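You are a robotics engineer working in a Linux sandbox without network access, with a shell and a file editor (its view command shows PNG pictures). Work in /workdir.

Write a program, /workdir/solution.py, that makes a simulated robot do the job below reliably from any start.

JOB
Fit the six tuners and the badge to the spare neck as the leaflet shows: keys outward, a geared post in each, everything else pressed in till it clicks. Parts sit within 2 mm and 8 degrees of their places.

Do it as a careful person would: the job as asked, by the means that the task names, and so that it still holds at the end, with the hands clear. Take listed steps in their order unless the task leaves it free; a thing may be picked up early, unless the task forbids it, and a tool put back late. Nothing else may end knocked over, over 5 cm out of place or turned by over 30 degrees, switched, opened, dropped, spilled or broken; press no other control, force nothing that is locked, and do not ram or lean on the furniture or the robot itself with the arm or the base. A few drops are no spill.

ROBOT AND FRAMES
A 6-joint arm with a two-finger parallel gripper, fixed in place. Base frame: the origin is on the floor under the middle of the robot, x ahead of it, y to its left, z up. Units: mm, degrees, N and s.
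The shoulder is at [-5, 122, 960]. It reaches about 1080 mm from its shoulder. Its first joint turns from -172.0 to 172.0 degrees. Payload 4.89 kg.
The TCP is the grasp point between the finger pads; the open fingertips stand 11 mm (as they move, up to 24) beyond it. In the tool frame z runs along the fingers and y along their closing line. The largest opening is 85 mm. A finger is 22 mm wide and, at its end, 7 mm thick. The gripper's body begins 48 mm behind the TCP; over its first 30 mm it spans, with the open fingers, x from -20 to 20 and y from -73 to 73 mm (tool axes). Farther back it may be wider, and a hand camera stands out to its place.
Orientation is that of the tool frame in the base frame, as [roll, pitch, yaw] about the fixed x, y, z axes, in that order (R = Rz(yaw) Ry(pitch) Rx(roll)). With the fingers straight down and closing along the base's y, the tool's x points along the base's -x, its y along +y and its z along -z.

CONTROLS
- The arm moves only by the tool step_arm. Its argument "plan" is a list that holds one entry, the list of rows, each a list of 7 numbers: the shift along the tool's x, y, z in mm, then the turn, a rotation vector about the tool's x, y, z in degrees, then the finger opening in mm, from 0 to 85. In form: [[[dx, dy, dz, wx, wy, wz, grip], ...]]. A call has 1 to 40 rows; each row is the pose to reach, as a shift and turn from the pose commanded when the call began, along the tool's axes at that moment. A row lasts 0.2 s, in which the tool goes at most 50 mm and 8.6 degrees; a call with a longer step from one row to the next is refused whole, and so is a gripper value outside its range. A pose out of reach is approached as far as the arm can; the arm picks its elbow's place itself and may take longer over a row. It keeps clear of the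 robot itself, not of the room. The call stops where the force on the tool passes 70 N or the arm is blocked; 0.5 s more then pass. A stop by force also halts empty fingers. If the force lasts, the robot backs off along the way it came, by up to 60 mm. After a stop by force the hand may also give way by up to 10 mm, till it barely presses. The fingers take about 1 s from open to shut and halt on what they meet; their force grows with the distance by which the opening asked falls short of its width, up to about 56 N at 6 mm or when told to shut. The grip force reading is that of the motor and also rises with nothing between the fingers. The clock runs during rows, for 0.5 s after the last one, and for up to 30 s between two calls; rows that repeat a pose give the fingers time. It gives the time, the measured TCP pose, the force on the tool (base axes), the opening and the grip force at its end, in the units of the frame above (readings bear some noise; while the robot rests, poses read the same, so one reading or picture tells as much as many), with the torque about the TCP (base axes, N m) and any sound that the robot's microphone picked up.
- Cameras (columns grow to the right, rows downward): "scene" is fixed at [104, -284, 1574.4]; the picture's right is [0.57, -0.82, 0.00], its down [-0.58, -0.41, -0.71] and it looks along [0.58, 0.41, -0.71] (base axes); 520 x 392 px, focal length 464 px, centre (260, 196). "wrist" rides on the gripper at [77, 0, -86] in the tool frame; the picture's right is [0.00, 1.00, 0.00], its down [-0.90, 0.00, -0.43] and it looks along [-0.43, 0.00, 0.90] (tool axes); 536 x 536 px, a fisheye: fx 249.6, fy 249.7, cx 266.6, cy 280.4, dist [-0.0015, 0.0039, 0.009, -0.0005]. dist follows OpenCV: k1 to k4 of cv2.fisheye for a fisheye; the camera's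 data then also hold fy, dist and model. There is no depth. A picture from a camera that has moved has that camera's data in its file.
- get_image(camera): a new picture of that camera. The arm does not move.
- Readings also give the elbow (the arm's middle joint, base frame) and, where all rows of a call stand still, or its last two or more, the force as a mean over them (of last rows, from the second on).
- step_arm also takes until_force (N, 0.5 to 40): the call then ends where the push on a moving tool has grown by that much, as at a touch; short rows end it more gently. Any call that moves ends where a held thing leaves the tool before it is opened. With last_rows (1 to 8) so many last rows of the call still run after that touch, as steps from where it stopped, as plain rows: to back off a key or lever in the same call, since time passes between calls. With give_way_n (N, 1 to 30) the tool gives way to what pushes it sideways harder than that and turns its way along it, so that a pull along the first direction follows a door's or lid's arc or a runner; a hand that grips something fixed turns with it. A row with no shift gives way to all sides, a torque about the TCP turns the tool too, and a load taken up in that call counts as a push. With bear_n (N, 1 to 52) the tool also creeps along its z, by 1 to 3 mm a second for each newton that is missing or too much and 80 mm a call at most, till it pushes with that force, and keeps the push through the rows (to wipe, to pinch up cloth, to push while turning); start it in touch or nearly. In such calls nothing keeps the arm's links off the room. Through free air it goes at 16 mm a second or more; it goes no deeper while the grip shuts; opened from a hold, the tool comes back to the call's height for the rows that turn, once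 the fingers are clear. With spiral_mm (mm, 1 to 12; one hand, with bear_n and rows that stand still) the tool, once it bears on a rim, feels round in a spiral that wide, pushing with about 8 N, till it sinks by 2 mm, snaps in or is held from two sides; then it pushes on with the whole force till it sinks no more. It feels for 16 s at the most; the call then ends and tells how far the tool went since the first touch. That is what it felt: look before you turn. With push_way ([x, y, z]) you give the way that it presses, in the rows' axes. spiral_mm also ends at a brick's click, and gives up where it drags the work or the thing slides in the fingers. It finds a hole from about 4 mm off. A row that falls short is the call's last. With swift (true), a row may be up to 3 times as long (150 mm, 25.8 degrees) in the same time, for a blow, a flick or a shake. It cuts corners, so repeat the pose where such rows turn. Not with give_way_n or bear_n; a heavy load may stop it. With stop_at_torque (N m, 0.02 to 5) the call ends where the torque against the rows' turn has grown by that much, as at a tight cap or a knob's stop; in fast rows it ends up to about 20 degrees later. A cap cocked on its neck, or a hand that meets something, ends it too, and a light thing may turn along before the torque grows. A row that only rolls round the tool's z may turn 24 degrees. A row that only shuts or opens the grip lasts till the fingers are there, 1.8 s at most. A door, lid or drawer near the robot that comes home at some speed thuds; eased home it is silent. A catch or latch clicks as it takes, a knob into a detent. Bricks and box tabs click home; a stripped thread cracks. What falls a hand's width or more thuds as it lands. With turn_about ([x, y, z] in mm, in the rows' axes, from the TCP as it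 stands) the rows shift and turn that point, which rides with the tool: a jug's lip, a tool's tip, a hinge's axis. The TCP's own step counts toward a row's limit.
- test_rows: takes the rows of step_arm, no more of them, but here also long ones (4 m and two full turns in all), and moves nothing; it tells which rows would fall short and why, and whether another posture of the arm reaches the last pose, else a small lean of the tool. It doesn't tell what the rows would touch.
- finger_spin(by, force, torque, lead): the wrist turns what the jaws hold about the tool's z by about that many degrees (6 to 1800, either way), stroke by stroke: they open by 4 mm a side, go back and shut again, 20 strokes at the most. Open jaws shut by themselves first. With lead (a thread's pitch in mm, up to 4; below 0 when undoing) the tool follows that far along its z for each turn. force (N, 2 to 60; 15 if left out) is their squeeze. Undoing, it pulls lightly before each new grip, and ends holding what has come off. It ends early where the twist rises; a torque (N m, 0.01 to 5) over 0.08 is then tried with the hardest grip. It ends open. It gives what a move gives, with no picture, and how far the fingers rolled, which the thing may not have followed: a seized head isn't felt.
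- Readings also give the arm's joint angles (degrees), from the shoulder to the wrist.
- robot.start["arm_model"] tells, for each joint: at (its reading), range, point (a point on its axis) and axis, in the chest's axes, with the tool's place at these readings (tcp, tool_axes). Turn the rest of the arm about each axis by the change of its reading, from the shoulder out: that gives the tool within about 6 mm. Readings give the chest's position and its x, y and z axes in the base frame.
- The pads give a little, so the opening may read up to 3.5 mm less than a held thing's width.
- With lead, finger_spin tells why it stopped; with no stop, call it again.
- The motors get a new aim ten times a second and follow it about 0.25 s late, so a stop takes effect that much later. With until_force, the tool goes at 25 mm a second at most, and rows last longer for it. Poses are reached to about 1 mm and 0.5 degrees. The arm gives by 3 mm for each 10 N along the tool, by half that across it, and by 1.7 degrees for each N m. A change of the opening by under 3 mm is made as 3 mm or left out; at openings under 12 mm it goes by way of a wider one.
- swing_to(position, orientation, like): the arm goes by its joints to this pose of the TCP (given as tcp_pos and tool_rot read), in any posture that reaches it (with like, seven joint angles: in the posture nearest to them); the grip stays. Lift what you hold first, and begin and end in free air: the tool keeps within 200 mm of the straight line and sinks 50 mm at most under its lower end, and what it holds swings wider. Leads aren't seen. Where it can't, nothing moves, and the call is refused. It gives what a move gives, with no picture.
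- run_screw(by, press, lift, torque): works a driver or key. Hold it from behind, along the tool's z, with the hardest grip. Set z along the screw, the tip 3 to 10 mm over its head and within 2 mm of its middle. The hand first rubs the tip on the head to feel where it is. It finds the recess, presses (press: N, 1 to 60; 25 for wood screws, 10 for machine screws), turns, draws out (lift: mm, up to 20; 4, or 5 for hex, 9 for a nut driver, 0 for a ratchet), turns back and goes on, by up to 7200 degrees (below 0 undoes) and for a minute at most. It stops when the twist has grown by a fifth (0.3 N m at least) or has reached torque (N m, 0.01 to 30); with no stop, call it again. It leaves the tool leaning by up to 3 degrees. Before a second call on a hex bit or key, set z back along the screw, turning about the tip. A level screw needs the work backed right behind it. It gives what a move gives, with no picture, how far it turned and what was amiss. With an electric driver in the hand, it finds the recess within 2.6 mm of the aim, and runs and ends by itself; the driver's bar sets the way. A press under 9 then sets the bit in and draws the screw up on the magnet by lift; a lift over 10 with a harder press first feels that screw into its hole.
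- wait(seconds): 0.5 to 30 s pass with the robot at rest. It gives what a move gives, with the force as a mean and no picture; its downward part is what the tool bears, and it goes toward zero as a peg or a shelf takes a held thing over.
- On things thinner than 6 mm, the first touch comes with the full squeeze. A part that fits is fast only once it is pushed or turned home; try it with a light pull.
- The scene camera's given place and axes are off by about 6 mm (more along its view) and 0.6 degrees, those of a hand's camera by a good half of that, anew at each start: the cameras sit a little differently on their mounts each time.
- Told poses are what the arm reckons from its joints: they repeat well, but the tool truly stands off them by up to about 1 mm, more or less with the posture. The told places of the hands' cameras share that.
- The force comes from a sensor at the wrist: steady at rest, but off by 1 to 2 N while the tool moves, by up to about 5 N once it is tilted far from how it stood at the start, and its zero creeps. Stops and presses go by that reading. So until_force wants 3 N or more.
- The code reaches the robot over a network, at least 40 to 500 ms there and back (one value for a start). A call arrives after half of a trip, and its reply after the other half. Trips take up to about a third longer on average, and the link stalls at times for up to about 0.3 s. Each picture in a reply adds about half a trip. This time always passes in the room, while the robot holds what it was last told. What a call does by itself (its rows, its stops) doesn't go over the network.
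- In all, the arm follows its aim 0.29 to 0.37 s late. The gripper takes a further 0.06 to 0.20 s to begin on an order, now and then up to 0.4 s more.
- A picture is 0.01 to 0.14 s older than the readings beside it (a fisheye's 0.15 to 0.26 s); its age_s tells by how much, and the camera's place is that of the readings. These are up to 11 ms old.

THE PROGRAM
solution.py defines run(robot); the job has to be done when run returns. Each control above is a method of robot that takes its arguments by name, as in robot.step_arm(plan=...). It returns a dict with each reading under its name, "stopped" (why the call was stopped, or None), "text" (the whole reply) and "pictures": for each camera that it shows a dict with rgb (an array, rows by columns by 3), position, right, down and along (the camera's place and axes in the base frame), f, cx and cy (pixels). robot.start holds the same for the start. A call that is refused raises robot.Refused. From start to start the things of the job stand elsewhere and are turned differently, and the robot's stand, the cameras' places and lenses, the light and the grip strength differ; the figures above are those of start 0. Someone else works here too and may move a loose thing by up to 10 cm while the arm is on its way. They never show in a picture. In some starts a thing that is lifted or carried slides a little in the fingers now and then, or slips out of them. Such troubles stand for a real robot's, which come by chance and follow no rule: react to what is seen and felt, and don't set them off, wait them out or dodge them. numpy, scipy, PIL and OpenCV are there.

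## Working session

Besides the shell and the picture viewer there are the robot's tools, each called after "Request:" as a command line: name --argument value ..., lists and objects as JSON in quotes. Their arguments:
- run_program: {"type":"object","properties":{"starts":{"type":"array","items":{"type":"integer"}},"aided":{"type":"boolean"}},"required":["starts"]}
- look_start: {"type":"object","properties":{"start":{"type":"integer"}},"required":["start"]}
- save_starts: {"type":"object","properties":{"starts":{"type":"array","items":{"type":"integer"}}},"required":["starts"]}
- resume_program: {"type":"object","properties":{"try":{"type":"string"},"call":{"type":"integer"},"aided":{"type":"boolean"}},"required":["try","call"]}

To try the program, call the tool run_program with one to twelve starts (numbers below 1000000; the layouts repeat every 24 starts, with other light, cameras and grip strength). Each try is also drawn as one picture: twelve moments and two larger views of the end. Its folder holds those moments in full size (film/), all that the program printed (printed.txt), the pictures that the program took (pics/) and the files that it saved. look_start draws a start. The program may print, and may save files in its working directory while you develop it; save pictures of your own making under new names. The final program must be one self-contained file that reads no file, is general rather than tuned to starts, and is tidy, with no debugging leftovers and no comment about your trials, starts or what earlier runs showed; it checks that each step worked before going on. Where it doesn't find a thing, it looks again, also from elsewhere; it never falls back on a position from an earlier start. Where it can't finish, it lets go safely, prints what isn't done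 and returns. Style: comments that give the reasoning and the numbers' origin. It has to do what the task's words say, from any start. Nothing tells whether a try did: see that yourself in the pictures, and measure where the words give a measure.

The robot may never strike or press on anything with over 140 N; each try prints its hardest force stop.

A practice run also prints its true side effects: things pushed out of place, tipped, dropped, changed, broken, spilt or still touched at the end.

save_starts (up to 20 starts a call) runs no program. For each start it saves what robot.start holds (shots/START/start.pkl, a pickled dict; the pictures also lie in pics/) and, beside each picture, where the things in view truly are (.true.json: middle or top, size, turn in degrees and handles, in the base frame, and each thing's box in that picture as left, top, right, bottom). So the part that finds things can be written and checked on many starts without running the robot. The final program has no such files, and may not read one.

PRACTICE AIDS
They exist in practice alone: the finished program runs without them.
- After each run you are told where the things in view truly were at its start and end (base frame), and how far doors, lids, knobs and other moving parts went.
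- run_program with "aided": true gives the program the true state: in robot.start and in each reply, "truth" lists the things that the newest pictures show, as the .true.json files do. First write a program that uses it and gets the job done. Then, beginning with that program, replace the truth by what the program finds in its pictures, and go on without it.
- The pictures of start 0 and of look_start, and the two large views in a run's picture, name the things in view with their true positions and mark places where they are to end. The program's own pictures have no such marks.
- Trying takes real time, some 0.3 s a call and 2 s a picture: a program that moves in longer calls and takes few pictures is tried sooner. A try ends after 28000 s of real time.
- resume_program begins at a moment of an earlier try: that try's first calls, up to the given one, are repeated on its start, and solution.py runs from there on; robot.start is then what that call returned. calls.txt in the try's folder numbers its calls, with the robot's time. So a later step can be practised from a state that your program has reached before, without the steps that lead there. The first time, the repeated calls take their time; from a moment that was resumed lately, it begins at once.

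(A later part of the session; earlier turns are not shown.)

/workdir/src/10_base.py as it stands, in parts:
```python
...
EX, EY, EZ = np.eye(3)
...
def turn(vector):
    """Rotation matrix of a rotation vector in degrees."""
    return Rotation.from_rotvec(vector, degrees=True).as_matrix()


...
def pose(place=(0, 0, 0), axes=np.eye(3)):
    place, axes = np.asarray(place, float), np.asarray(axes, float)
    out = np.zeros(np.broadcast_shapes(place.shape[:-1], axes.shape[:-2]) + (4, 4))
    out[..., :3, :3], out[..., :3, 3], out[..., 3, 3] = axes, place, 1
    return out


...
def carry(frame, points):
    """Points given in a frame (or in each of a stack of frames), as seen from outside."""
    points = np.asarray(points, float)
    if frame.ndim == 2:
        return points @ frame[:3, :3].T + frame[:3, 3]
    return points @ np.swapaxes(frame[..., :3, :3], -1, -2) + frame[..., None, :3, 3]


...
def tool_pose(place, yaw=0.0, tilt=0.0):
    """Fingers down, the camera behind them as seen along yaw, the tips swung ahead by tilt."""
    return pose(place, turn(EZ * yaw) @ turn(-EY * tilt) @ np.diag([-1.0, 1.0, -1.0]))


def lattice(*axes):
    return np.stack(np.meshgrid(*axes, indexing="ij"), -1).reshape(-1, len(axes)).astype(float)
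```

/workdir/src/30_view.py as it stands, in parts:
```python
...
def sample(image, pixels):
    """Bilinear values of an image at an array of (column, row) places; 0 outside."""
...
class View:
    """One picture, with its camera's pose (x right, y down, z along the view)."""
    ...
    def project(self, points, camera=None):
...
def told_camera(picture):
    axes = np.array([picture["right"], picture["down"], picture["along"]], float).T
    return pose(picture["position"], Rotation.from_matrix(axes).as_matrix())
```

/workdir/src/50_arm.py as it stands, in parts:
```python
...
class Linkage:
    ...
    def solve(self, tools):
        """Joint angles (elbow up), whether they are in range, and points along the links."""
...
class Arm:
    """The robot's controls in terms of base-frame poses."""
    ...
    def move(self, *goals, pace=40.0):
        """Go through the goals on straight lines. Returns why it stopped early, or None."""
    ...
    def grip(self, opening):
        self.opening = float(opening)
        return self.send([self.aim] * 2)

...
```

Request:
run_program --starts '[0,1,2,3,4,5,6,7,8,9,10,11]' --aided true

```text
start 0: the program ran to its end; ended at 80 s after 60 calls; force stops 0; side effects: none; picture: runs/008_start0/film.png
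truly, at the start (base frame, mm): geared post middle [572.0, -16.0, 762.0], turned -177.0 degrees; geared post middle [776.0, -184.0, 762.0], turned -78.0 degrees; geared post middle [628.0, 111.0, 762.0], turned -118.0 degrees; geared post middle [806.0, 229.0, 762.0], turned -117.0 degrees; geared post middle [812.0, -224.0, 762.0], turned 165.0 degrees; geared post middle [850.0, -43.0, 762.0], turned 156.0 degrees; treble tuner middle [649.0, 482.0, 752.0], turned -72.0 degrees; treble tuner middle [695.0, 368.0, 752.0], turned 150.0 degrees; treble tuner middle [523.0, 82.0, 750.0], turned 44.0 degrees; bass tuner middle [593.0, 372.0, 762.0], turned -90.0 degrees; bass tuner middle [700.0, 478.0, 752.0], turned 176.0 degrees; bass tuner middle [526.0, 308.0, 750.0], turned -4.0 degrees; tuner cap middle [603.0, -127.0, 763.0], turned -90.0 degrees; tuner cap middle [646.0, -127.0, 763.0], turned -90.0 degrees; tuner cap middle [689.0, -127.0, 763.0], turned -90.0 degrees; tuner cap middle [732.0, -127.0, 763.0], turned -90.0 degrees
truly, at the end (base frame, mm): geared post middle [572.0, -16.0, 762.0], turned -177.0 degrees; geared post middle [776.0, -184.0, 762.0], turned -78.0 degrees; geared post middle [812.0, -224.0, 762.0], turned 165.0 degrees; geared post middle [850.0, -43.0, 762.0], turned 156.0 degrees; treble tuner middle [649.0, 482.0, 752.0], turned -72.0 degrees; treble tuner middle [523.0, 82.0, 750.0], turned 44.0 degrees; tuner cap middle [603.0, -127.0, 763.0], turned -90.0 degrees; tuner cap middle [646.0, -127.0, 763.0], turned -90.0 degrees; tuner cap middle [689.0, -127.0, 763.0], turned -90.0 degrees; tuner cap middle [732.0, -127.0, 763.0], turned -90.0 degrees; tuner cap middle [775.0, -127.0, 763.0], turned -90.0 degrees; tuner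 cap middle [818.0, -127.0, 763.0], turned -90.0 degrees; pearl badge middle [857.0, 207.0, 747.0], turned 94.0 degrees; patch chart middle [984.0, -385.0, 908.0], turned -90.0 degrees; blue lead middle [681.0, -278.0, 743.0]; gear holder middle [710.0, -103.0, 760.0], turned -90.0 degrees
layout 0
unreachable sur (20, np.int64(480), 950)

start 1: the program ran to its end; ended at 68 s after 58 calls; force stops 0; side effects: none; picture: runs/008_start1/film.png
truly, at the start (base frame, mm): geared post middle [553.0, 138.0, 762.0], turned 73.0 degrees; geared post middle [475.0, 118.0, 762.0], turned 153.0 degrees; geared post middle [613.0, 191.0, 762.0], turned 156.0 degrees; geared post middle [636.0, 263.0, 762.0], turned -114.0 degrees; geared post middle [664.0, 175.0, 762.0], turned -77.0 degrees; geared post middle [791.0, 298.0, 762.0], turned -113.0 degrees; treble tuner middle [608.0, 651.0, 750.0], turned 90.0 degrees; treble tuner middle [660.0, 364.0, 749.0], turned -99.0 degrees; treble tuner middle [466.0, 399.0, 750.0], turned -174.0 degrees; bass tuner middle [607.0, 722.0, 752.0], turned 130.0 degrees; bass tuner middle [665.0, 547.0, 750.0], turned 77.0 degrees; bass tuner middle [665.0, 458.0, 752.0], turned 39.0 degrees; tuner cap middle [555.0, 5.0, 763.0], turned -92.0 degrees; tuner cap middle [598.0, 3.0, 763.0], turned -92.0 degrees; tuner cap middle [641.0, 1.0, 763.0], turned -92.0 degrees; tuner cap middle [684.0, 0.0, 763.0], turned -92.0 degrees
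truly, at the end (base frame, mm): geared post middle [553.0, 138.0, 762.0], turned 73.0 degrees; geared post middle [475.0, 118.0, 762.0], turned 153.0 degrees; geared post middle [613.0, 191.0, 762.0], turned 156.0 degrees; geared post middle [664.0, 175.0, 762.0], turned -77.0 degrees; geared post middle [791.0, 298.0, 762.0], turned -113.0 degrees; treble tuner middle [466.0, 399.0, 750.0], turned -174.0 degrees; tuner cap middle [555.0, 5.0, 763.0], turned -92.0 degrees; tuner cap middle [598.0, 3.0, 763.0], turned -92.0 degrees; tuner cap middle [641.0, 1.0, 763.0], turned -92.0 degrees; tuner cap middle [684.0, 0.0, 763.0], turned -92.0 degrees; tuner cap middle [727.0, -2.0, 763.0], turned -92.0 degrees; tuner cap middle [770.0, -3.0, 763.0], turned -92.0 degrees; pearl badge middle [497.0, 74.0, 747.0], turned -178.0 degrees; patch chart middle [934.0, -235.0, 908.0], turned -90.0 degrees; blue lead middle [631.0, -128.0, 743.0]; gear holder middle [664.0, 25.0, 760.0], turned -92.0 degrees
layout 1
unreachable sur (-110, np.int64(480), 950)
unreachable sur (20, np.int64(480), 950)

start 2: the program ran to its end; ended at 71 s after 60 calls; force stops 0; side effects: none; picture: runs/008_start2/film.png
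truly, at the start (base frame, mm): geared post middle [525.0, -55.0, 762.0], turned 105.0 degrees; geared post middle [846.0, 105.0, 762.0], turned -56.0 degrees; geared post middle [685.0, 124.0, 762.0], turned -10.0 degrees; geared post middle [838.0, 255.0, 762.0], turned 134.0 degrees; geared post middle [832.0, -192.0, 762.0], turned -39.0 degrees; geared post middle [606.0, 32.0, 762.0], turned -95.0 degrees; treble tuner middle [692.0, 368.0, 750.0], turned 76.0 degrees; treble tuner middle [608.0, 543.0, 752.0], turned 133.0 degrees; treble tuner middle [529.0, 54.0, 750.0], turned 18.0 degrees; bass tuner middle [572.0, 401.0, 762.0], turned -90.0 degrees; bass tuner middle [676.0, 463.0, 752.0], turned 170.0 degrees; bass tuner middle [553.0, 122.0, 750.0], turned 5.0 degrees; tuner cap middle [576.0, -83.0, 763.0], turned -94.0 degrees; tuner cap middle [619.0, -86.0, 763.0], turned -94.0 degrees; tuner cap middle [662.0, -89.0, 763.0], turned -94.0 degrees; tuner cap middle [705.0, -92.0, 763.0], turned -94.0 degrees
truly, at the end (base frame, mm): geared post middle [525.0, -55.0, 762.0], turned 105.0 degrees; geared post middle [846.0, 105.0, 762.0], turned -56.0 degrees; geared post middle [838.0, 255.0, 762.0], turned 134.0 degrees; geared post middle [832.0, -192.0, 762.0], turned -39.0 degrees; tuner cap middle [576.0, -83.0, 763.0], turned -94.0 degrees; tuner cap middle [619.0, -86.0, 763.0], turned -94.0 degrees; tuner cap middle [662.0, -89.0, 763.0], turned -94.0 degrees; tuner cap middle [705.0, -92.0, 763.0], turned -94.0 degrees; tuner cap middle [748.0, -96.0, 763.0], turned -94.0 degrees; tuner cap middle [791.0, -99.0, 763.0], turned -94.0 degrees; patch chart middle [984.0, -335.0, 908.0], turned -90.0 degrees; blue lead middle [681.0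, -228.0, 743.0]; gear holder middle [685.0, -66.0, 760.0], turned -94.0 degrees; drum sampler middle [795.0, -410.0, 779.0], turned -90.0 degrees; blue plug middle [697.0, -366.0, 747.0], turned 0.0 degrees; red lead middle [619.0, -228.0, 743.0]
layout 2
unreachable sur (20, np.int64(480), 950)

start 3: the program ran to its end; ended at 64 s after 56 calls; force stops 0; side effects: none; picture: runs/008_start3/film.png
truly, at the start (base frame, mm): geared post middle [576.0, -129.0, 762.0], turned 172.0 degrees; geared post middle [745.0, 6.0, 762.0], turned -168.0 degrees; geared post middle [911.0, 131.0, 762.0], turned -141.0 degrees; geared post middle [817.0, -179.0, 762.0], turned 87.0 degrees; geared post middle [1002.0, -91.0, 762.0], turned 109.0 degrees; geared post middle [602.0, 13.0, 762.0], turned -176.0 degrees; treble tuner middle [677.0, 472.0, 762.0], turned -90.0 degrees; treble tuner middle [752.0, 47.0, 752.0], turned -59.0 degrees; treble tuner middle [677.0, 222.0, 762.0], turned -90.0 degrees; bass tuner middle [582.0, 334.0, 750.0], turned 7.0 degrees; bass tuner middle [759.0, 406.0, 752.0], turned 28.0 degrees; bass tuner middle [590.0, 126.0, 750.0], turned -31.0 degrees; tuner cap middle [673.0, -98.0, 763.0], turned -88.0 degrees; tuner cap middle [716.0, -97.0, 763.0], turned -88.0 degrees; tuner cap middle [759.0, -95.0, 763.0], turned -88.0 degrees; tuner cap middle [802.0, -93.0, 763.0], turned -88.0 degrees
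truly, at the end (base frame, mm): geared post middle [576.0, -129.0, 762.0], turned 172.0 degrees; geared post middle [745.0, 6.0, 762.0], turned -168.0 degrees; geared post middle [911.0, 131.0, 762.0], turned -141.0 degrees; geared post middle [817.0, -179.0, 762.0], turned 87.0 degrees; geared post middle [1002.0, -91.0, 762.0], turned 109.0 degrees; geared post middle [602.0, 13.0, 762.0], turned -176.0 degrees; treble tuner middle [752.0, 47.0, 752.0], turned -59.0 degrees; bass tuner middle [582.0, 334.0, 750.0], turned 7.0 degrees; bass tuner middle [590.0, 126.0, 750.0], turned -31.0 degrees; tuner cap middle [673.0, -98.0, 763.0], turned -88.0 degrees; tuner cap middle [716.0, -97.0, 763.0], turned -88.0 degrees; tuner cap middle [759.0, -95.0, 763.0], turned -88.0 degrees; tuner cap middle [802.0, -93.0, 763.0], turned -88.0 degrees; tuner cap middle [845.0, -91.0, 763.0], turned -88.0 degrees; tuner cap middle [888.0, -90.0, 763.0], turned -88.0 degrees; pearl badge middle [754.0, 141.0, 747.0], turned 86.0 degrees
layout 3
unreachable sur (-110, np.int64(480), 950)
unreachable sur (20, np.int64(480), 950)
unreachable sur (20, np.int64(345), 950)

start 4: the program ran to its end; ended at 66 s after 56 calls; force stops 0; side effects: none; picture: runs/008_start4/film.png
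truly, at the start (base frame, mm): geared post middle [508.0, -6.0, 762.0], turned -66.0 degrees; geared post middle [557.0, 136.0, 762.0], turned 82.0 degrees; geared post middle [715.0, 155.0, 762.0], turned -82.0 degrees; geared post middle [826.0, 301.0, 762.0], turned -29.0 degrees; geared post middle [827.0, 192.0, 762.0], turned -10.0 degrees; geared post middle [851.0, 145.0, 762.0], turned -150.0 degrees; treble tuner middle [629.0, 522.0, 762.0], turned -94.0 degrees; treble tuner middle [620.0, 372.0, 762.0], turned -94.0 degrees; treble tuner middle [614.0, 272.0, 762.0], turned -94.0 degrees; bass tuner middle [592.0, 474.0, 762.0], turned -94.0 degrees; bass tuner middle [667.0, 636.0, 752.0], turned 161.0 degrees; bass tuner middle [691.0, 260.0, 752.0], turned 168.0 degrees; tuner cap middle [566.0, -15.0, 763.0], turned -94.0 degrees; tuner cap middle [608.0, -18.0, 763.0], turned -94.0 degrees; tuner cap middle [651.0, -22.0, 763.0], turned -94.0 degrees; tuner cap middle [694.0, -25.0, 763.0], turned -94.0 degrees
truly, at the end (base frame, mm): geared post middle [508.0, -6.0, 762.0], turned -66.0 degrees; geared post middle [557.0, 136.0, 762.0], turned 82.0 degrees; geared post middle [715.0, 155.0, 762.0], turned -82.0 degrees; geared post middle [827.0, 192.0, 762.0], turned -10.0 degrees; geared post middle [851.0, 145.0, 762.0], turned -150.0 degrees; treble tuner middle [620.0, 372.0, 762.0], turned -94.0 degrees; treble tuner middle [614.0, 272.0, 762.0], turned -94.0 degrees; bass tuner middle [592.0, 474.0, 762.0], turned -94.0 degrees; bass tuner middle [691.0, 260.0, 752.0], turned 168.0 degrees; tuner cap middle [566.0, -15.0, 763.0], turned -94.0 degrees; tuner cap middle [608.0, -18.0, 763.0], turned -94.0 degrees; tuner cap middle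 [651.0, -22.0, 763.0], turned -94.0 degrees; tuner cap middle [694.0, -25.0, 763.0], turned -94.0 degrees; tuner cap middle [737.0, -28.0, 763.0], turned -94.0 degrees; tuner cap middle [780.0, -32.0, 763.0], turned -94.0 degrees; pearl badge middle [668.0, 139.0, 747.0], turned 36.0 degrees
layout 4
unreachable sur (-110, np.int64(480), 950)
unreachable sur (20, np.int64(480), 950)
unreachable sur (20, np.int64(345), 950)

start 5: the program ran to its end; ended at 78 s after 60 calls; force stops 0; side effects: none; picture: runs/008_start5/film.png
truly, at the start (base frame, mm): geared post middle [760.0, 116.0, 762.0], turned 110.0 degrees; geared post middle [513.0, 190.0, 762.0], turned 80.0 degrees; geared post middle [461.0, 183.0, 762.0], turned 177.0 degrees; geared post middle [771.0, 1.0, 762.0], turned -77.0 degrees; geared post middle [604.0, 286.0, 762.0], turned 34.0 degrees; geared post middle [758.0, 76.0, 762.0], turned -178.0 degrees; treble tuner middle [528.0, 497.0, 762.0], turned -89.0 degrees; treble tuner middle [583.0, 113.0, 752.0], turned -146.0 degrees; treble tuner middle [428.0, 435.0, 750.0], turned 11.0 degrees; bass tuner middle [737.0, 575.0, 750.0], turned 154.0 degrees; bass tuner middle [547.0, 672.0, 750.0], turned -85.0 degrees; bass tuner middle [497.0, 296.0, 762.0], turned -89.0 degrees; tuner cap middle [503.0, -27.0, 763.0], turned -90.0 degrees; tuner cap middle [546.0, -27.0, 763.0], turned -90.0 degrees; tuner cap middle [589.0, -27.0, 763.0], turned -90.0 degrees; tuner cap middle [632.0, -27.0, 763.0], turned -90.0 degrees
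truly, at the end (base frame, mm): geared post middle [760.0, 116.0, 762.0], turned 110.0 degrees; geared post middle [513.0, 190.0, 762.0], turned 80.0 degrees; geared post middle [461.0, 183.0, 762.0], turned 177.0 degrees; geared post middle [771.0, 1.0, 762.0], turned -77.0 degrees; geared post middle [758.0, 76.0, 762.0], turned -178.0 degrees; treble tuner middle [583.0, 113.0, 752.0], turned -146.0 degrees; treble tuner middle [428.0, 435.0, 750.0], turned 11.0 degrees; bass tuner middle [497.0, 296.0, 762.0], turned -89.0 degrees; tuner cap middle [503.0, -27.0, 763.0], turned -90.0 degrees; tuner cap middle [546.0, -27.0, 763.0], turned -90.0 degrees; tuner cap middle [589.0, -27.0, 763.0], turned -90.0 degrees; tuner cap middle [632.0, -27.0, 763.0], turned -90.0 degrees; tuner cap middle [675.0, -27.0, 763.0], turned -90.0 degrees; tuner cap middle [718.0, -27.0, 763.0], turned -90.0 degrees; pearl badge middle [492.0, 80.0, 747.0], turned 114.0 degrees; patch chart middle [884.0, -285.0, 908.0], turned -90.0 degrees
layout 5
unreachable sur (20, np.int64(480), 950)

start 6: the program ran to its end; ended at 69 s after 56 calls; force stops 0; side effects: none; picture: runs/008_start6/film.png
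truly, at the start (base frame, mm): geared post middle [705.0, 171.0, 762.0], turned -39.0 degrees; geared post middle [663.0, 266.0, 762.0], turned -92.0 degrees; geared post middle [585.0, 254.0, 762.0], turned -68.0 degrees; geared post middle [546.0, 122.0, 762.0], turned 172.0 degrees; geared post middle [898.0, 86.0, 762.0], turned 42.0 degrees; treble tuner middle [587.0, 706.0, 752.0], turned 68.0 degrees; treble tuner middle [703.0, 373.0, 752.0], turned 84.0 degrees; treble tuner middle [547.0, 190.0, 750.0], turned -38.0 degrees; bass tuner middle [593.0, 522.0, 762.0], turned -90.0 degrees; bass tuner middle [715.0, 531.0, 752.0], turned -12.0 degrees; bass tuner middle [702.0, 460.0, 752.0], turned -159.0 degrees; tuner cap middle [558.0, 20.0, 763.0], turned -90.0 degrees; tuner cap middle [601.0, 20.0, 763.0], turned -90.0 degrees; tuner cap middle [644.0, 20.0, 763.0], turned -90.0 degrees; tuner cap middle [687.0, 20.0, 763.0], turned -90.0 degrees; tuner cap middle [730.0, 20.0, 763.0], turned -90.0 degrees
truly, at the end (base frame, mm): geared post middle [705.0, 171.0, 762.0], turned -39.0 degrees; geared post middle [829.0, 311.0, 762.0], turned 176.0 degrees; geared post middle [898.0, 86.0, 762.0], turned 42.0 degrees; treble tuner middle [587.0, 706.0, 752.0], turned 68.0 degrees; bass tuner middle [593.0, 522.0, 762.0], turned -90.0 degrees; bass tuner middle [715.0, 531.0, 752.0], turned -12.0 degrees; bass tuner middle [702.0, 460.0, 752.0], turned -159.0 degrees; tuner cap middle [558.0, 20.0, 763.0], turned -90.0 degrees; tuner cap middle [687.0, 20.0, 763.0], turned -90.0 degrees; tuner cap middle [730.0, 20.0, 763.0], turned -90.0 degrees; tuner cap middle [773.0, 20.0, 763.0], turned -90.0 degrees; pearl badge middle [841.0, 83.0, 747.0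], turned 101.0 degrees; patch chart middle [984.0, -235.0, 908.0], turned -90.0 degrees; blue lead middle [681.0, -128.0, 743.0]; drum sampler middle [795.0, -310.0, 779.0], turned -90.0 degrees; gear holder middle [665.0, 44.0, 760.0], turned -90.0 degrees
layout 6
unreachable sur (-110, np.int64(480), 950)
unreachable sur (20, np.int64(480), 950)
unreachable sur (20, np.int64(345), 950)

start 7: the program ran to its end; ended at 62 s after 56 calls; force stops 0; side effects: none; picture: runs/008_start7/film.png
truly, at the start (base frame, mm): geared post middle [600.0, 251.0, 762.0], turned 172.0 degrees; geared post middle [662.0, 242.0, 762.0], turned -122.0 degrees; geared post middle [955.0, 412.0, 762.0], turned 99.0 degrees; geared post middle [824.0, 446.0, 762.0], turned 133.0 degrees; geared post middle [828.0, 189.0, 762.0], turned 145.0 degrees; geared post middle [522.0, 226.0, 762.0], turned -178.0 degrees; treble tuner middle [721.0, 461.0, 752.0], turned 10.0 degrees; treble tuner middle [522.0, 326.0, 750.0], turned -10.0 degrees; treble tuner middle [674.0, 199.0, 752.0], turned 121.0 degrees; bass tuner middle [703.0, 592.0, 750.0], turned -14.0 degrees; bass tuner middle [593.0, 472.0, 762.0], turned -90.0 degrees; bass tuner middle [593.0, 372.0, 762.0], turned -90.0 degrees; tuner cap middle [609.0, 17.0, 763.0], turned -91.0 degrees; tuner cap middle [652.0, 17.0, 763.0], turned -91.0 degrees; tuner cap middle [695.0, 16.0, 763.0], turned -91.0 degrees; tuner cap middle [738.0, 16.0, 763.0], turned -91.0 degrees
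truly, at the end (base frame, mm): geared post middle [600.0, 251.0, 762.0], turned 172.0 degrees; geared post middle [662.0, 242.0, 762.0], turned -122.0 degrees; geared post middle [955.0, 412.0, 762.0], turned 99.0 degrees; geared post middle [824.0, 446.0, 762.0], turned 133.0 degrees; geared post middle [828.0, 189.0, 762.0], turned 145.0 degrees; geared post middle [522.0, 226.0, 762.0], turned -178.0 degrees; treble tuner middle [721.0, 461.0, 752.0], turned 10.0 degrees; treble tuner middle [522.0, 326.0, 750.0], turned -10.0 degrees; treble tuner middle [674.0, 199.0, 752.0], turned 121.0 degrees; bass tuner middle [703.0, 592.0, 750.0], turned -14.0 degrees; bass tuner middle [593.0, 472.0, 762.0], turned -90.0 degrees; bass tuner middle [593.0, 372.0, 762.0], turned -90.0 degrees; tuner cap middle [609.0, 17.0, 763.0], turned -91.0 degrees; tuner cap middle [652.0, 17.0, 763.0], turned -91.0 degrees; tuner cap middle [695.0, 16.0, 763.0], turned -91.0 degrees; tuner cap middle [738.0, 16.0, 763.0], turned -91.0 degrees
layout 7
unreachable sur (-110, np.int64(480), 950)
unreachable sur (20, np.int64(480), 950)
unreachable sur (20, np.int64(345), 950)

start 8: the program ran to its end; ended at 72 s after 60 calls; force stops 0; side effects: none; picture: runs/008_start8/film.png
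truly, at the start (base frame, mm): geared post middle [425.0, -321.0, 762.0], turned 132.0 degrees; geared post middle [535.0, -325.0, 762.0], turned 97.0 degrees; geared post middle [482.0, -592.0, 762.0], turned 4.0 degrees; geared post middle [494.0, -300.0, 762.0], turned -51.0 degrees; geared post middle [538.0, -443.0, 762.0], turned -171.0 degrees; geared post middle [429.0, -594.0, 762.0], turned 64.0 degrees; treble tuner middle [751.0, -106.0, 752.0], turned 77.0 degrees; treble tuner middle [676.0, -180.0, 749.0], turned -29.0 degrees; treble tuner middle [565.0, -180.0, 762.0], turned -135.0 degrees; bass tuner middle [793.0, -39.0, 750.0], turned -133.0 degrees; bass tuner middle [832.0, 72.0, 752.0], turned 91.0 degrees; bass tuner middle [608.0, -250.0, 750.0], turned -46.0 degrees; tuner cap middle [336.0, -374.0, 763.0], turned -135.0 degrees; tuner cap middle [367.0, -405.0, 763.0], turned -135.0 degrees; tuner cap middle [397.0, -435.0, 763.0], turned -135.0 degrees; tuner cap middle [428.0, -465.0, 763.0], turned -135.0 degrees
truly, at the end (base frame, mm): geared post middle [425.0, -321.0, 762.0], turned 132.0 degrees; geared post middle [535.0, -325.0, 762.0], turned 97.0 degrees; geared post middle [482.0, -592.0, 762.0], turned 4.0 degrees; geared post middle [494.0, -300.0, 762.0], turned -51.0 degrees; geared post middle [538.0, -443.0, 762.0], turned -171.0 degrees; geared post middle [429.0, -594.0, 762.0], turned 64.0 degrees; treble tuner middle [676.0, -180.0, 749.0], turned -29.0 degrees; treble tuner middle [565.0, -180.0, 762.0], turned -135.0 degrees; bass tuner middle [608.0, -250.0, 750.0], turned -46.0 degrees; tuner cap middle [336.0, -374.0, 763.0], turned -135.0 degrees; tuner cap middle [367.0, -405.0, 763.0], turned -135.0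 degrees; tuner cap middle [397.0, -435.0, 763.0], turned -135.0 degrees; tuner cap middle [428.0, -465.0, 763.0], turned -135.0 degrees; tuner cap middle [458.0, -496.0, 763.0], turned -135.0 degrees; tuner cap middle [488.0, -526.0, 763.0], turned -135.0 degrees; pearl badge middle [716.0, -328.0, 747.0], turned -2.0 degrees
layout 8
unreachable sur (20, np.int64(480), 950)

start 9: the program ran to its end; ended at 92 s after 56 calls; force stops 0; side effects: none; picture: runs/008_start9/film.png
truly, at the start (base frame, mm): geared post middle [577.0, -28.0, 762.0], turned -32.0 degrees; geared post middle [1045.0, -64.0, 762.0], turned -11.0 degrees; geared post middle [706.0, 95.0, 762.0], turned 162.0 degrees; geared post middle [996.0, -41.0, 762.0], turned -41.0 degrees; geared post middle [877.0, 185.0, 762.0], turned -96.0 degrees; geared post middle [757.0, -126.0, 762.0], turned -76.0 degrees; treble tuner middle [720.0, 620.0, 752.0], turned -105.0 degrees; treble tuner middle [742.0, 154.0, 752.0], turned -172.0 degrees; treble tuner middle [585.0, 63.0, 750.0], turned -147.0 degrees; bass tuner middle [752.0, 363.0, 752.0], turned 83.0 degrees; bass tuner middle [763.0, 258.0, 748.0], turned 54.0 degrees; bass tuner middle [620.0, 223.0, 762.0], turned -86.0 degrees; tuner cap middle [658.0, -51.0, 763.0], turned -88.0 degrees; tuner cap middle [701.0, -50.0, 763.0], turned -88.0 degrees; tuner cap middle [744.0, -48.0, 763.0], turned -88.0 degrees; tuner cap middle [787.0, -46.0, 763.0], turned -88.0 degrees
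truly, at the end (base frame, mm): geared post middle [706.0, 95.0, 762.0], turned 162.0 degrees; geared post middle [996.0, -41.0, 762.0], turned -41.0 degrees; geared post middle [877.0, 185.0, 762.0], turned -96.0 degrees; geared post middle [757.0, -126.0, 762.0], turned -76.0 degrees; treble tuner middle [720.0, 620.0, 752.0], turned -105.0 degrees; treble tuner middle [742.0, 154.0, 752.0], turned -172.0 degrees; treble tuner middle [585.0, 63.0, 750.0], turned -147.0 degrees; bass tuner middle [752.0, 363.0, 752.0], turned 83.0 degrees; bass tuner middle [763.0, 258.0, 748.0], turned 54.0 degrees; bass tuner middle [620.0, 223.0, 762.0], turned -86.0 degrees; tuner cap middle [744.0, -48.0, 763.0], turned -88.0 degrees; tuner cap middle [787.0, -46.0, 763.0], turned -88.0 degrees; tuner cap middle [830.0, -45.0, 763.0], turned -88.0 degrees; tuner cap middle [873.0, -43.0, 763.0], turned -88.0 degrees; pearl badge middle [730.0, 446.0, 747.0], turned -61.0 degrees; patch chart middle [1034.0, -335.0, 908.0], turned -90.0 degrees
layout 9
unreachable sur (-110, np.int64(480), 950)
unreachable sur (20, np.int64(480), 950)
unreachable sur (20, np.int64(345), 950)

start 10: the program ran to its end; ended at 64 s after 56 calls; force stops 0; side effects: none; picture: runs/008_start10/film.png
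truly, at the start (base frame, mm): geared post middle [610.0, 4.0, 762.0], turned 97.0 degrees; geared post middle [699.0, -14.0, 762.0], turned -24.0 degrees; geared post middle [592.0, 78.0, 762.0], turned 122.0 degrees; geared post middle [868.0, 143.0, 762.0], turned -74.0 degrees; geared post middle [713.0, 52.0, 762.0], turned 144.0 degrees; geared post middle [635.0, 115.0, 762.0], turned 146.0 degrees; treble tuner middle [565.0, 165.0, 752.0], turned -162.0 degrees; treble tuner middle [764.0, 298.0, 750.0], turned -69.0 degrees; treble tuner middle [571.0, 297.0, 750.0], turned 14.0 degrees; bass tuner middle [672.0, 545.0, 750.0], turned -16.0 degrees; bass tuner middle [753.0, 369.0, 752.0], turned -113.0 degrees; bass tuner middle [582.0, -67.0, 752.0], turned -109.0 degrees; tuner cap middle [662.0, -148.0, 763.0], turned -86.0 degrees; tuner cap middle [705.0, -145.0, 763.0], turned -86.0 degrees; tuner cap middle [748.0, -142.0, 763.0], turned -86.0 degrees; tuner cap middle [791.0, -139.0, 763.0], turned -86.0 degrees
truly, at the end (base frame, mm): geared post middle [699.0, -14.0, 762.0], turned -24.0 degrees; geared post middle [592.0, 78.0, 762.0], turned 122.0 degrees; geared post middle [868.0, 143.0, 762.0], turned -74.0 degrees; geared post middle [713.0, 52.0, 762.0], turned 144.0 degrees; geared post middle [635.0, 115.0, 762.0], turned 146.0 degrees; treble tuner middle [565.0, 165.0, 752.0], turned -162.0 degrees; treble tuner middle [764.0, 298.0, 750.0], turned -69.0 degrees; treble tuner middle [571.0, 297.0, 750.0], turned 14.0 degrees; bass tuner middle [672.0, 545.0, 750.0], turned -16.0 degrees; bass tuner middle [753.0, 369.0, 752.0], turned -113.0 degrees; tuner cap middle [748.0, -142.0, 763.0], turned -86.0 degrees; tuner cap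 middle [791.0, -139.0, 763.0], turned -86.0 degrees; tuner cap middle [834.0, -135.0, 763.0], turned -86.0 degrees; tuner cap middle [877.0, -132.0, 763.0], turned -86.0 degrees; pearl badge middle [736.0, 145.0, 747.0], turned -100.0 degrees; patch chart middle [1034.0, -385.0, 908.0], turned -90.0 degrees
layout 10
unreachable sur (-110, np.int64(480), 950)
unreachable sur (20, np.int64(480), 950)
unreachable sur (20, np.int64(345), 950)

start 11: the program ran to its end; ended at 67 s after 58 calls; force stops 0; side effects: none; picture: runs/008_start11/film.png
truly, at the start (base frame, mm): geared post middle [719.0, 149.0, 762.0], turned -101.0 degrees; geared post middle [584.0, 221.0, 762.0], turned -28.0 degrees; geared post middle [768.0, -48.0, 762.0], turned -168.0 degrees; geared post middle [731.0, 322.0, 762.0], turned -170.0 degrees; geared post middle [591.0, 174.0, 762.0], turned -162.0 degrees; geared post middle [414.0, 186.0, 762.0], turned -36.0 degrees; treble tuner middle [608.0, 612.0, 752.0], turned -69.0 degrees; treble tuner middle [527.0, 422.0, 762.0], turned -90.0 degrees; treble tuner middle [454.0, 255.0, 750.0], turned -2.0 degrees; bass tuner middle [504.0, 660.0, 750.0], turned -41.0 degrees; bass tuner middle [593.0, 480.0, 752.0], turned -125.0 degrees; bass tuner middle [493.0, 372.0, 762.0], turned -90.0 degrees; tuner cap middle [509.0, 5.0, 763.0], turned -87.0 degrees; tuner cap middle [552.0, 7.0, 763.0], turned -87.0 degrees; tuner cap middle [595.0, 9.0, 763.0], turned -87.0 degrees; tuner cap middle [638.0, 11.0, 763.0], turned -87.0 degrees
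truly, at the end (base frame, mm): geared post middle [719.0, 149.0, 762.0], turned -101.0 degrees; geared post middle [768.0, -48.0, 762.0], turned -168.0 degrees; geared post middle [731.0, 322.0, 762.0], turned -170.0 degrees; geared post middle [591.0, 174.0, 762.0], turned -162.0 degrees; treble tuner middle [608.0, 612.0, 752.0], turned -69.0 degrees; treble tuner middle [527.0, 422.0, 762.0], turned -90.0 degrees; treble tuner middle [454.0, 255.0, 750.0], turned -2.0 degrees; bass tuner middle [504.0, 660.0, 750.0], turned -41.0 degrees; bass tuner middle [593.0, 480.0, 752.0], turned -125.0 degrees; bass tuner middle [493.0, 372.0, 762.0], turned -90.0 degrees; tuner cap middle [509.0, 5.0, 763.0], turned -87.0 degrees; tuner cap middle [552.0, 7.0, 763.0], turned -87.0 degrees; tuner cap middle [595.0, 9.0, 763.0], turned -87.0 degrees; tuner cap middle [638.0, 11.0, 763.0], turned -87.0 degrees; tuner cap middle [681.0, 13.0, 763.0], turned -87.0 degrees; tuner cap middle [723.0, 15.0, 763.0], turned -87.0 degrees
layout 11
unreachable sur (-110, np.int64(480), 950)
unreachable sur (20, np.int64(480), 950)
```

```bash
cd /workdir; cat > dev_x.py <<'E'

import pickle
def run(robot):
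    arm=Arm(robot); log=[]
    c=told_camera(robot.start['pictures']['scene']); p=c[:3,3]+c[:3,2]*270
    arm.move(tool_pose((450,-50,1250),0,0))
    for g in (26,85):
      for roll in (0,90):
        T=tool_pose(p,-145,45)@pose(axes=turn(EZ*(-180+roll)))
        T=T@pose((0,0,10)); print(arm.linkage.solve(T)[:2])
        arm.opening=g; print(arm.move(T),arm.grip(g))
        log.append((robot.get_image(camera='scene')['pictures']['scene'],robot.get_image(camera='wrist')['pictures']['wrist'],arm.tool,arm.width))
    pickle.dump(log,open('log.pkl','wb'))
E
cat src/10_base.py src/30_view.py src/50_arm.py dev_x.py > solution.py
```

```text
(no output)
```

Request:
run_program --starts '[0]'

```text
start 0: the program ran to its end; ended at 23 s after 17 calls; force stops 0; side effects: none; picture: runs/009_start0/film.png
truly, at the start (base frame, mm): geared post middle [572.0, -16.0, 762.0], turned -177.0 degrees; geared post middle [776.0, -184.0, 762.0], turned -78.0 degrees; geared post middle [628.0, 111.0, 762.0], turned -118.0 degrees; geared post middle [806.0, 229.0, 762.0], turned -117.0 degrees; geared post middle [812.0, -224.0, 762.0], turned 165.0 degrees; geared post middle [850.0, -43.0, 762.0], turned 156.0 degrees; treble tuner middle [649.0, 482.0, 752.0], turned -72.0 degrees; treble tuner middle [695.0, 368.0, 752.0], turned 150.0 degrees; treble tuner middle [523.0, 82.0, 750.0], turned 44.0 degrees; bass tuner middle [593.0, 372.0, 762.0], turned -90.0 degrees; bass tuner middle [700.0, 478.0, 752.0], turned 176.0 degrees; bass tuner middle [526.0, 308.0, 750.0], turned -4.0 degrees; tuner cap middle [603.0, -127.0, 763.0], turned -90.0 degrees; tuner cap middle [646.0, -127.0, 763.0], turned -90.0 degrees; tuner cap middle [689.0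, -127.0, 763.0], turned -90.0 degrees; tuner cap middle [732.0, -127.0, 763.0], turned -90.0 degrees
truly, at the end (base frame, mm): geared post middle [572.0, -16.0, 762.0], turned -177.0 degrees; geared post middle [776.0, -184.0, 762.0], turned -78.0 degrees; geared post middle [812.0, -224.0, 762.0], turned 165.0 degrees; geared post middle [850.0, -43.0, 762.0], turned 156.0 degrees; treble tuner middle [649.0, 482.0, 752.0], turned -72.0 degrees; treble tuner middle [695.0, 368.0, 752.0], turned 150.0 degrees; treble tuner middle [523.0, 82.0, 750.0], turned 44.0 degrees; bass tuner middle [593.0, 372.0, 762.0], turned -90.0 degrees; bass tuner middle [700.0, 478.0, 752.0], turned 176.0 degrees; bass tuner middle [526.0, 308.0, 750.0], turned -4.0 degrees; tuner cap middle [603.0, -127.0, 763.0], turned -90.0 degrees; tuner cap middle [646.0, -127.0, 763.0], turned -90.0 degrees; tuner cap middle [689.0, -127.0, 763.0], turned -90.0 degrees; tuner cap middle [732.0, -127.0, 763.0], turned -90.0 degrees; tuner cap middle [775.0, -127.0, 763.0], turned -90.0 degrees; tuner cap middle [818.0, -127.0, 763.0], turned -90.0 degrees
(array([-36.45165596, -15.13707201,  73.1702304 ,  40.38704641,
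       132.09613261, -64.61489053]), np.True_)
None None
(array([-36.45165596, -15.13707201,  73.1702304 ,  40.38704641,
       132.09613261,  25.38510947]), np.True_)
None None
(array([-36.45165596, -15.13707201,  73.1702304 ,  40.38704641,
       132.09613261, -64.61489053]), np.True_)
None None
(array([-36.45165596, -15.13707201,  73.1702304 ,  40.38704641,
       132.09613261,  25.38510947]), np.True_)
None None
```

```bash
cd /workdir; cat > lib.py <<'E'
import glob,pickle,time,json,sys
for _f in sorted(glob.glob('/workdir/src/*.py')): exec(compile(open(_f).read(),_f,'exec'))
np.set_printoptions(precision=1,suppress=True,linewidth=170)
def mont(ims,fn,nc):
    ims=list(ims)
    while len(ims)%nc: ims.append(ims[0]*0)
    cv2.imwrite(fn,np.ascontiguousarray(np.vstack([np.hstack(ims[i:i+nc]) for i in range(0,len(ims),nc)])[...,::-1]))
def label(im,t):
    im=np.ascontiguousarray(im); cv2.putText(im,str(t),(4,16),0,.5,(0,0,0),3); cv2.putText(im,str(t),(4,16),0,.5,(255,255,255),1); return im
def plane(v,F,a,b,res,grid=None):
    """picture on the xy plane of frame F; columns: a range along x, rows: b range along y"""
    G=lattice(np.arange(*b,res),np.arange(*a,res),[0])[:,[1,0,2]].reshape(len(np.arange(*b,res)),-1,3)
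    im=sample(v.rgb,v.project(carry(F,G)))
    if grid:
        for x in np.arange(np.ceil(a[0]/grid)*grid,a[1],grid): im[::3,int((x-a[0])/res)]=(0,255,0) if x==0 else 255
        for y in np.arange(np.ceil(b[0]/grid)*grid,b[1],grid): im[int((y-b[0])/res),::3]=(0,255,0) if y==0 else 255
    return im
E
python3 - <<'E'
from lib import *
L=pickle.load(open('runs/009_start0/log.pkl','rb')); ims=[]
for s,w,T,wd in L:
    v=View(s); v.rgb=(255*(v.rgb/255)**.6).astype(np.uint8); d=T[:3,:3].T@(v.eye-T[:3,3]); 
    F=T@pose(axes=np.array([EY,EZ,EX]).T) if abs(d[0])>abs(d[1]) else T@pose(axes=np.array([EX,EZ,-EY]).T)
    ims.append(label(plane(v,F,(-110,110),(-190,40),.33,20),f'{wd} {d}'))
mont(ims[:3],'v/a.png',3)
E
```

```text
(no output)
```

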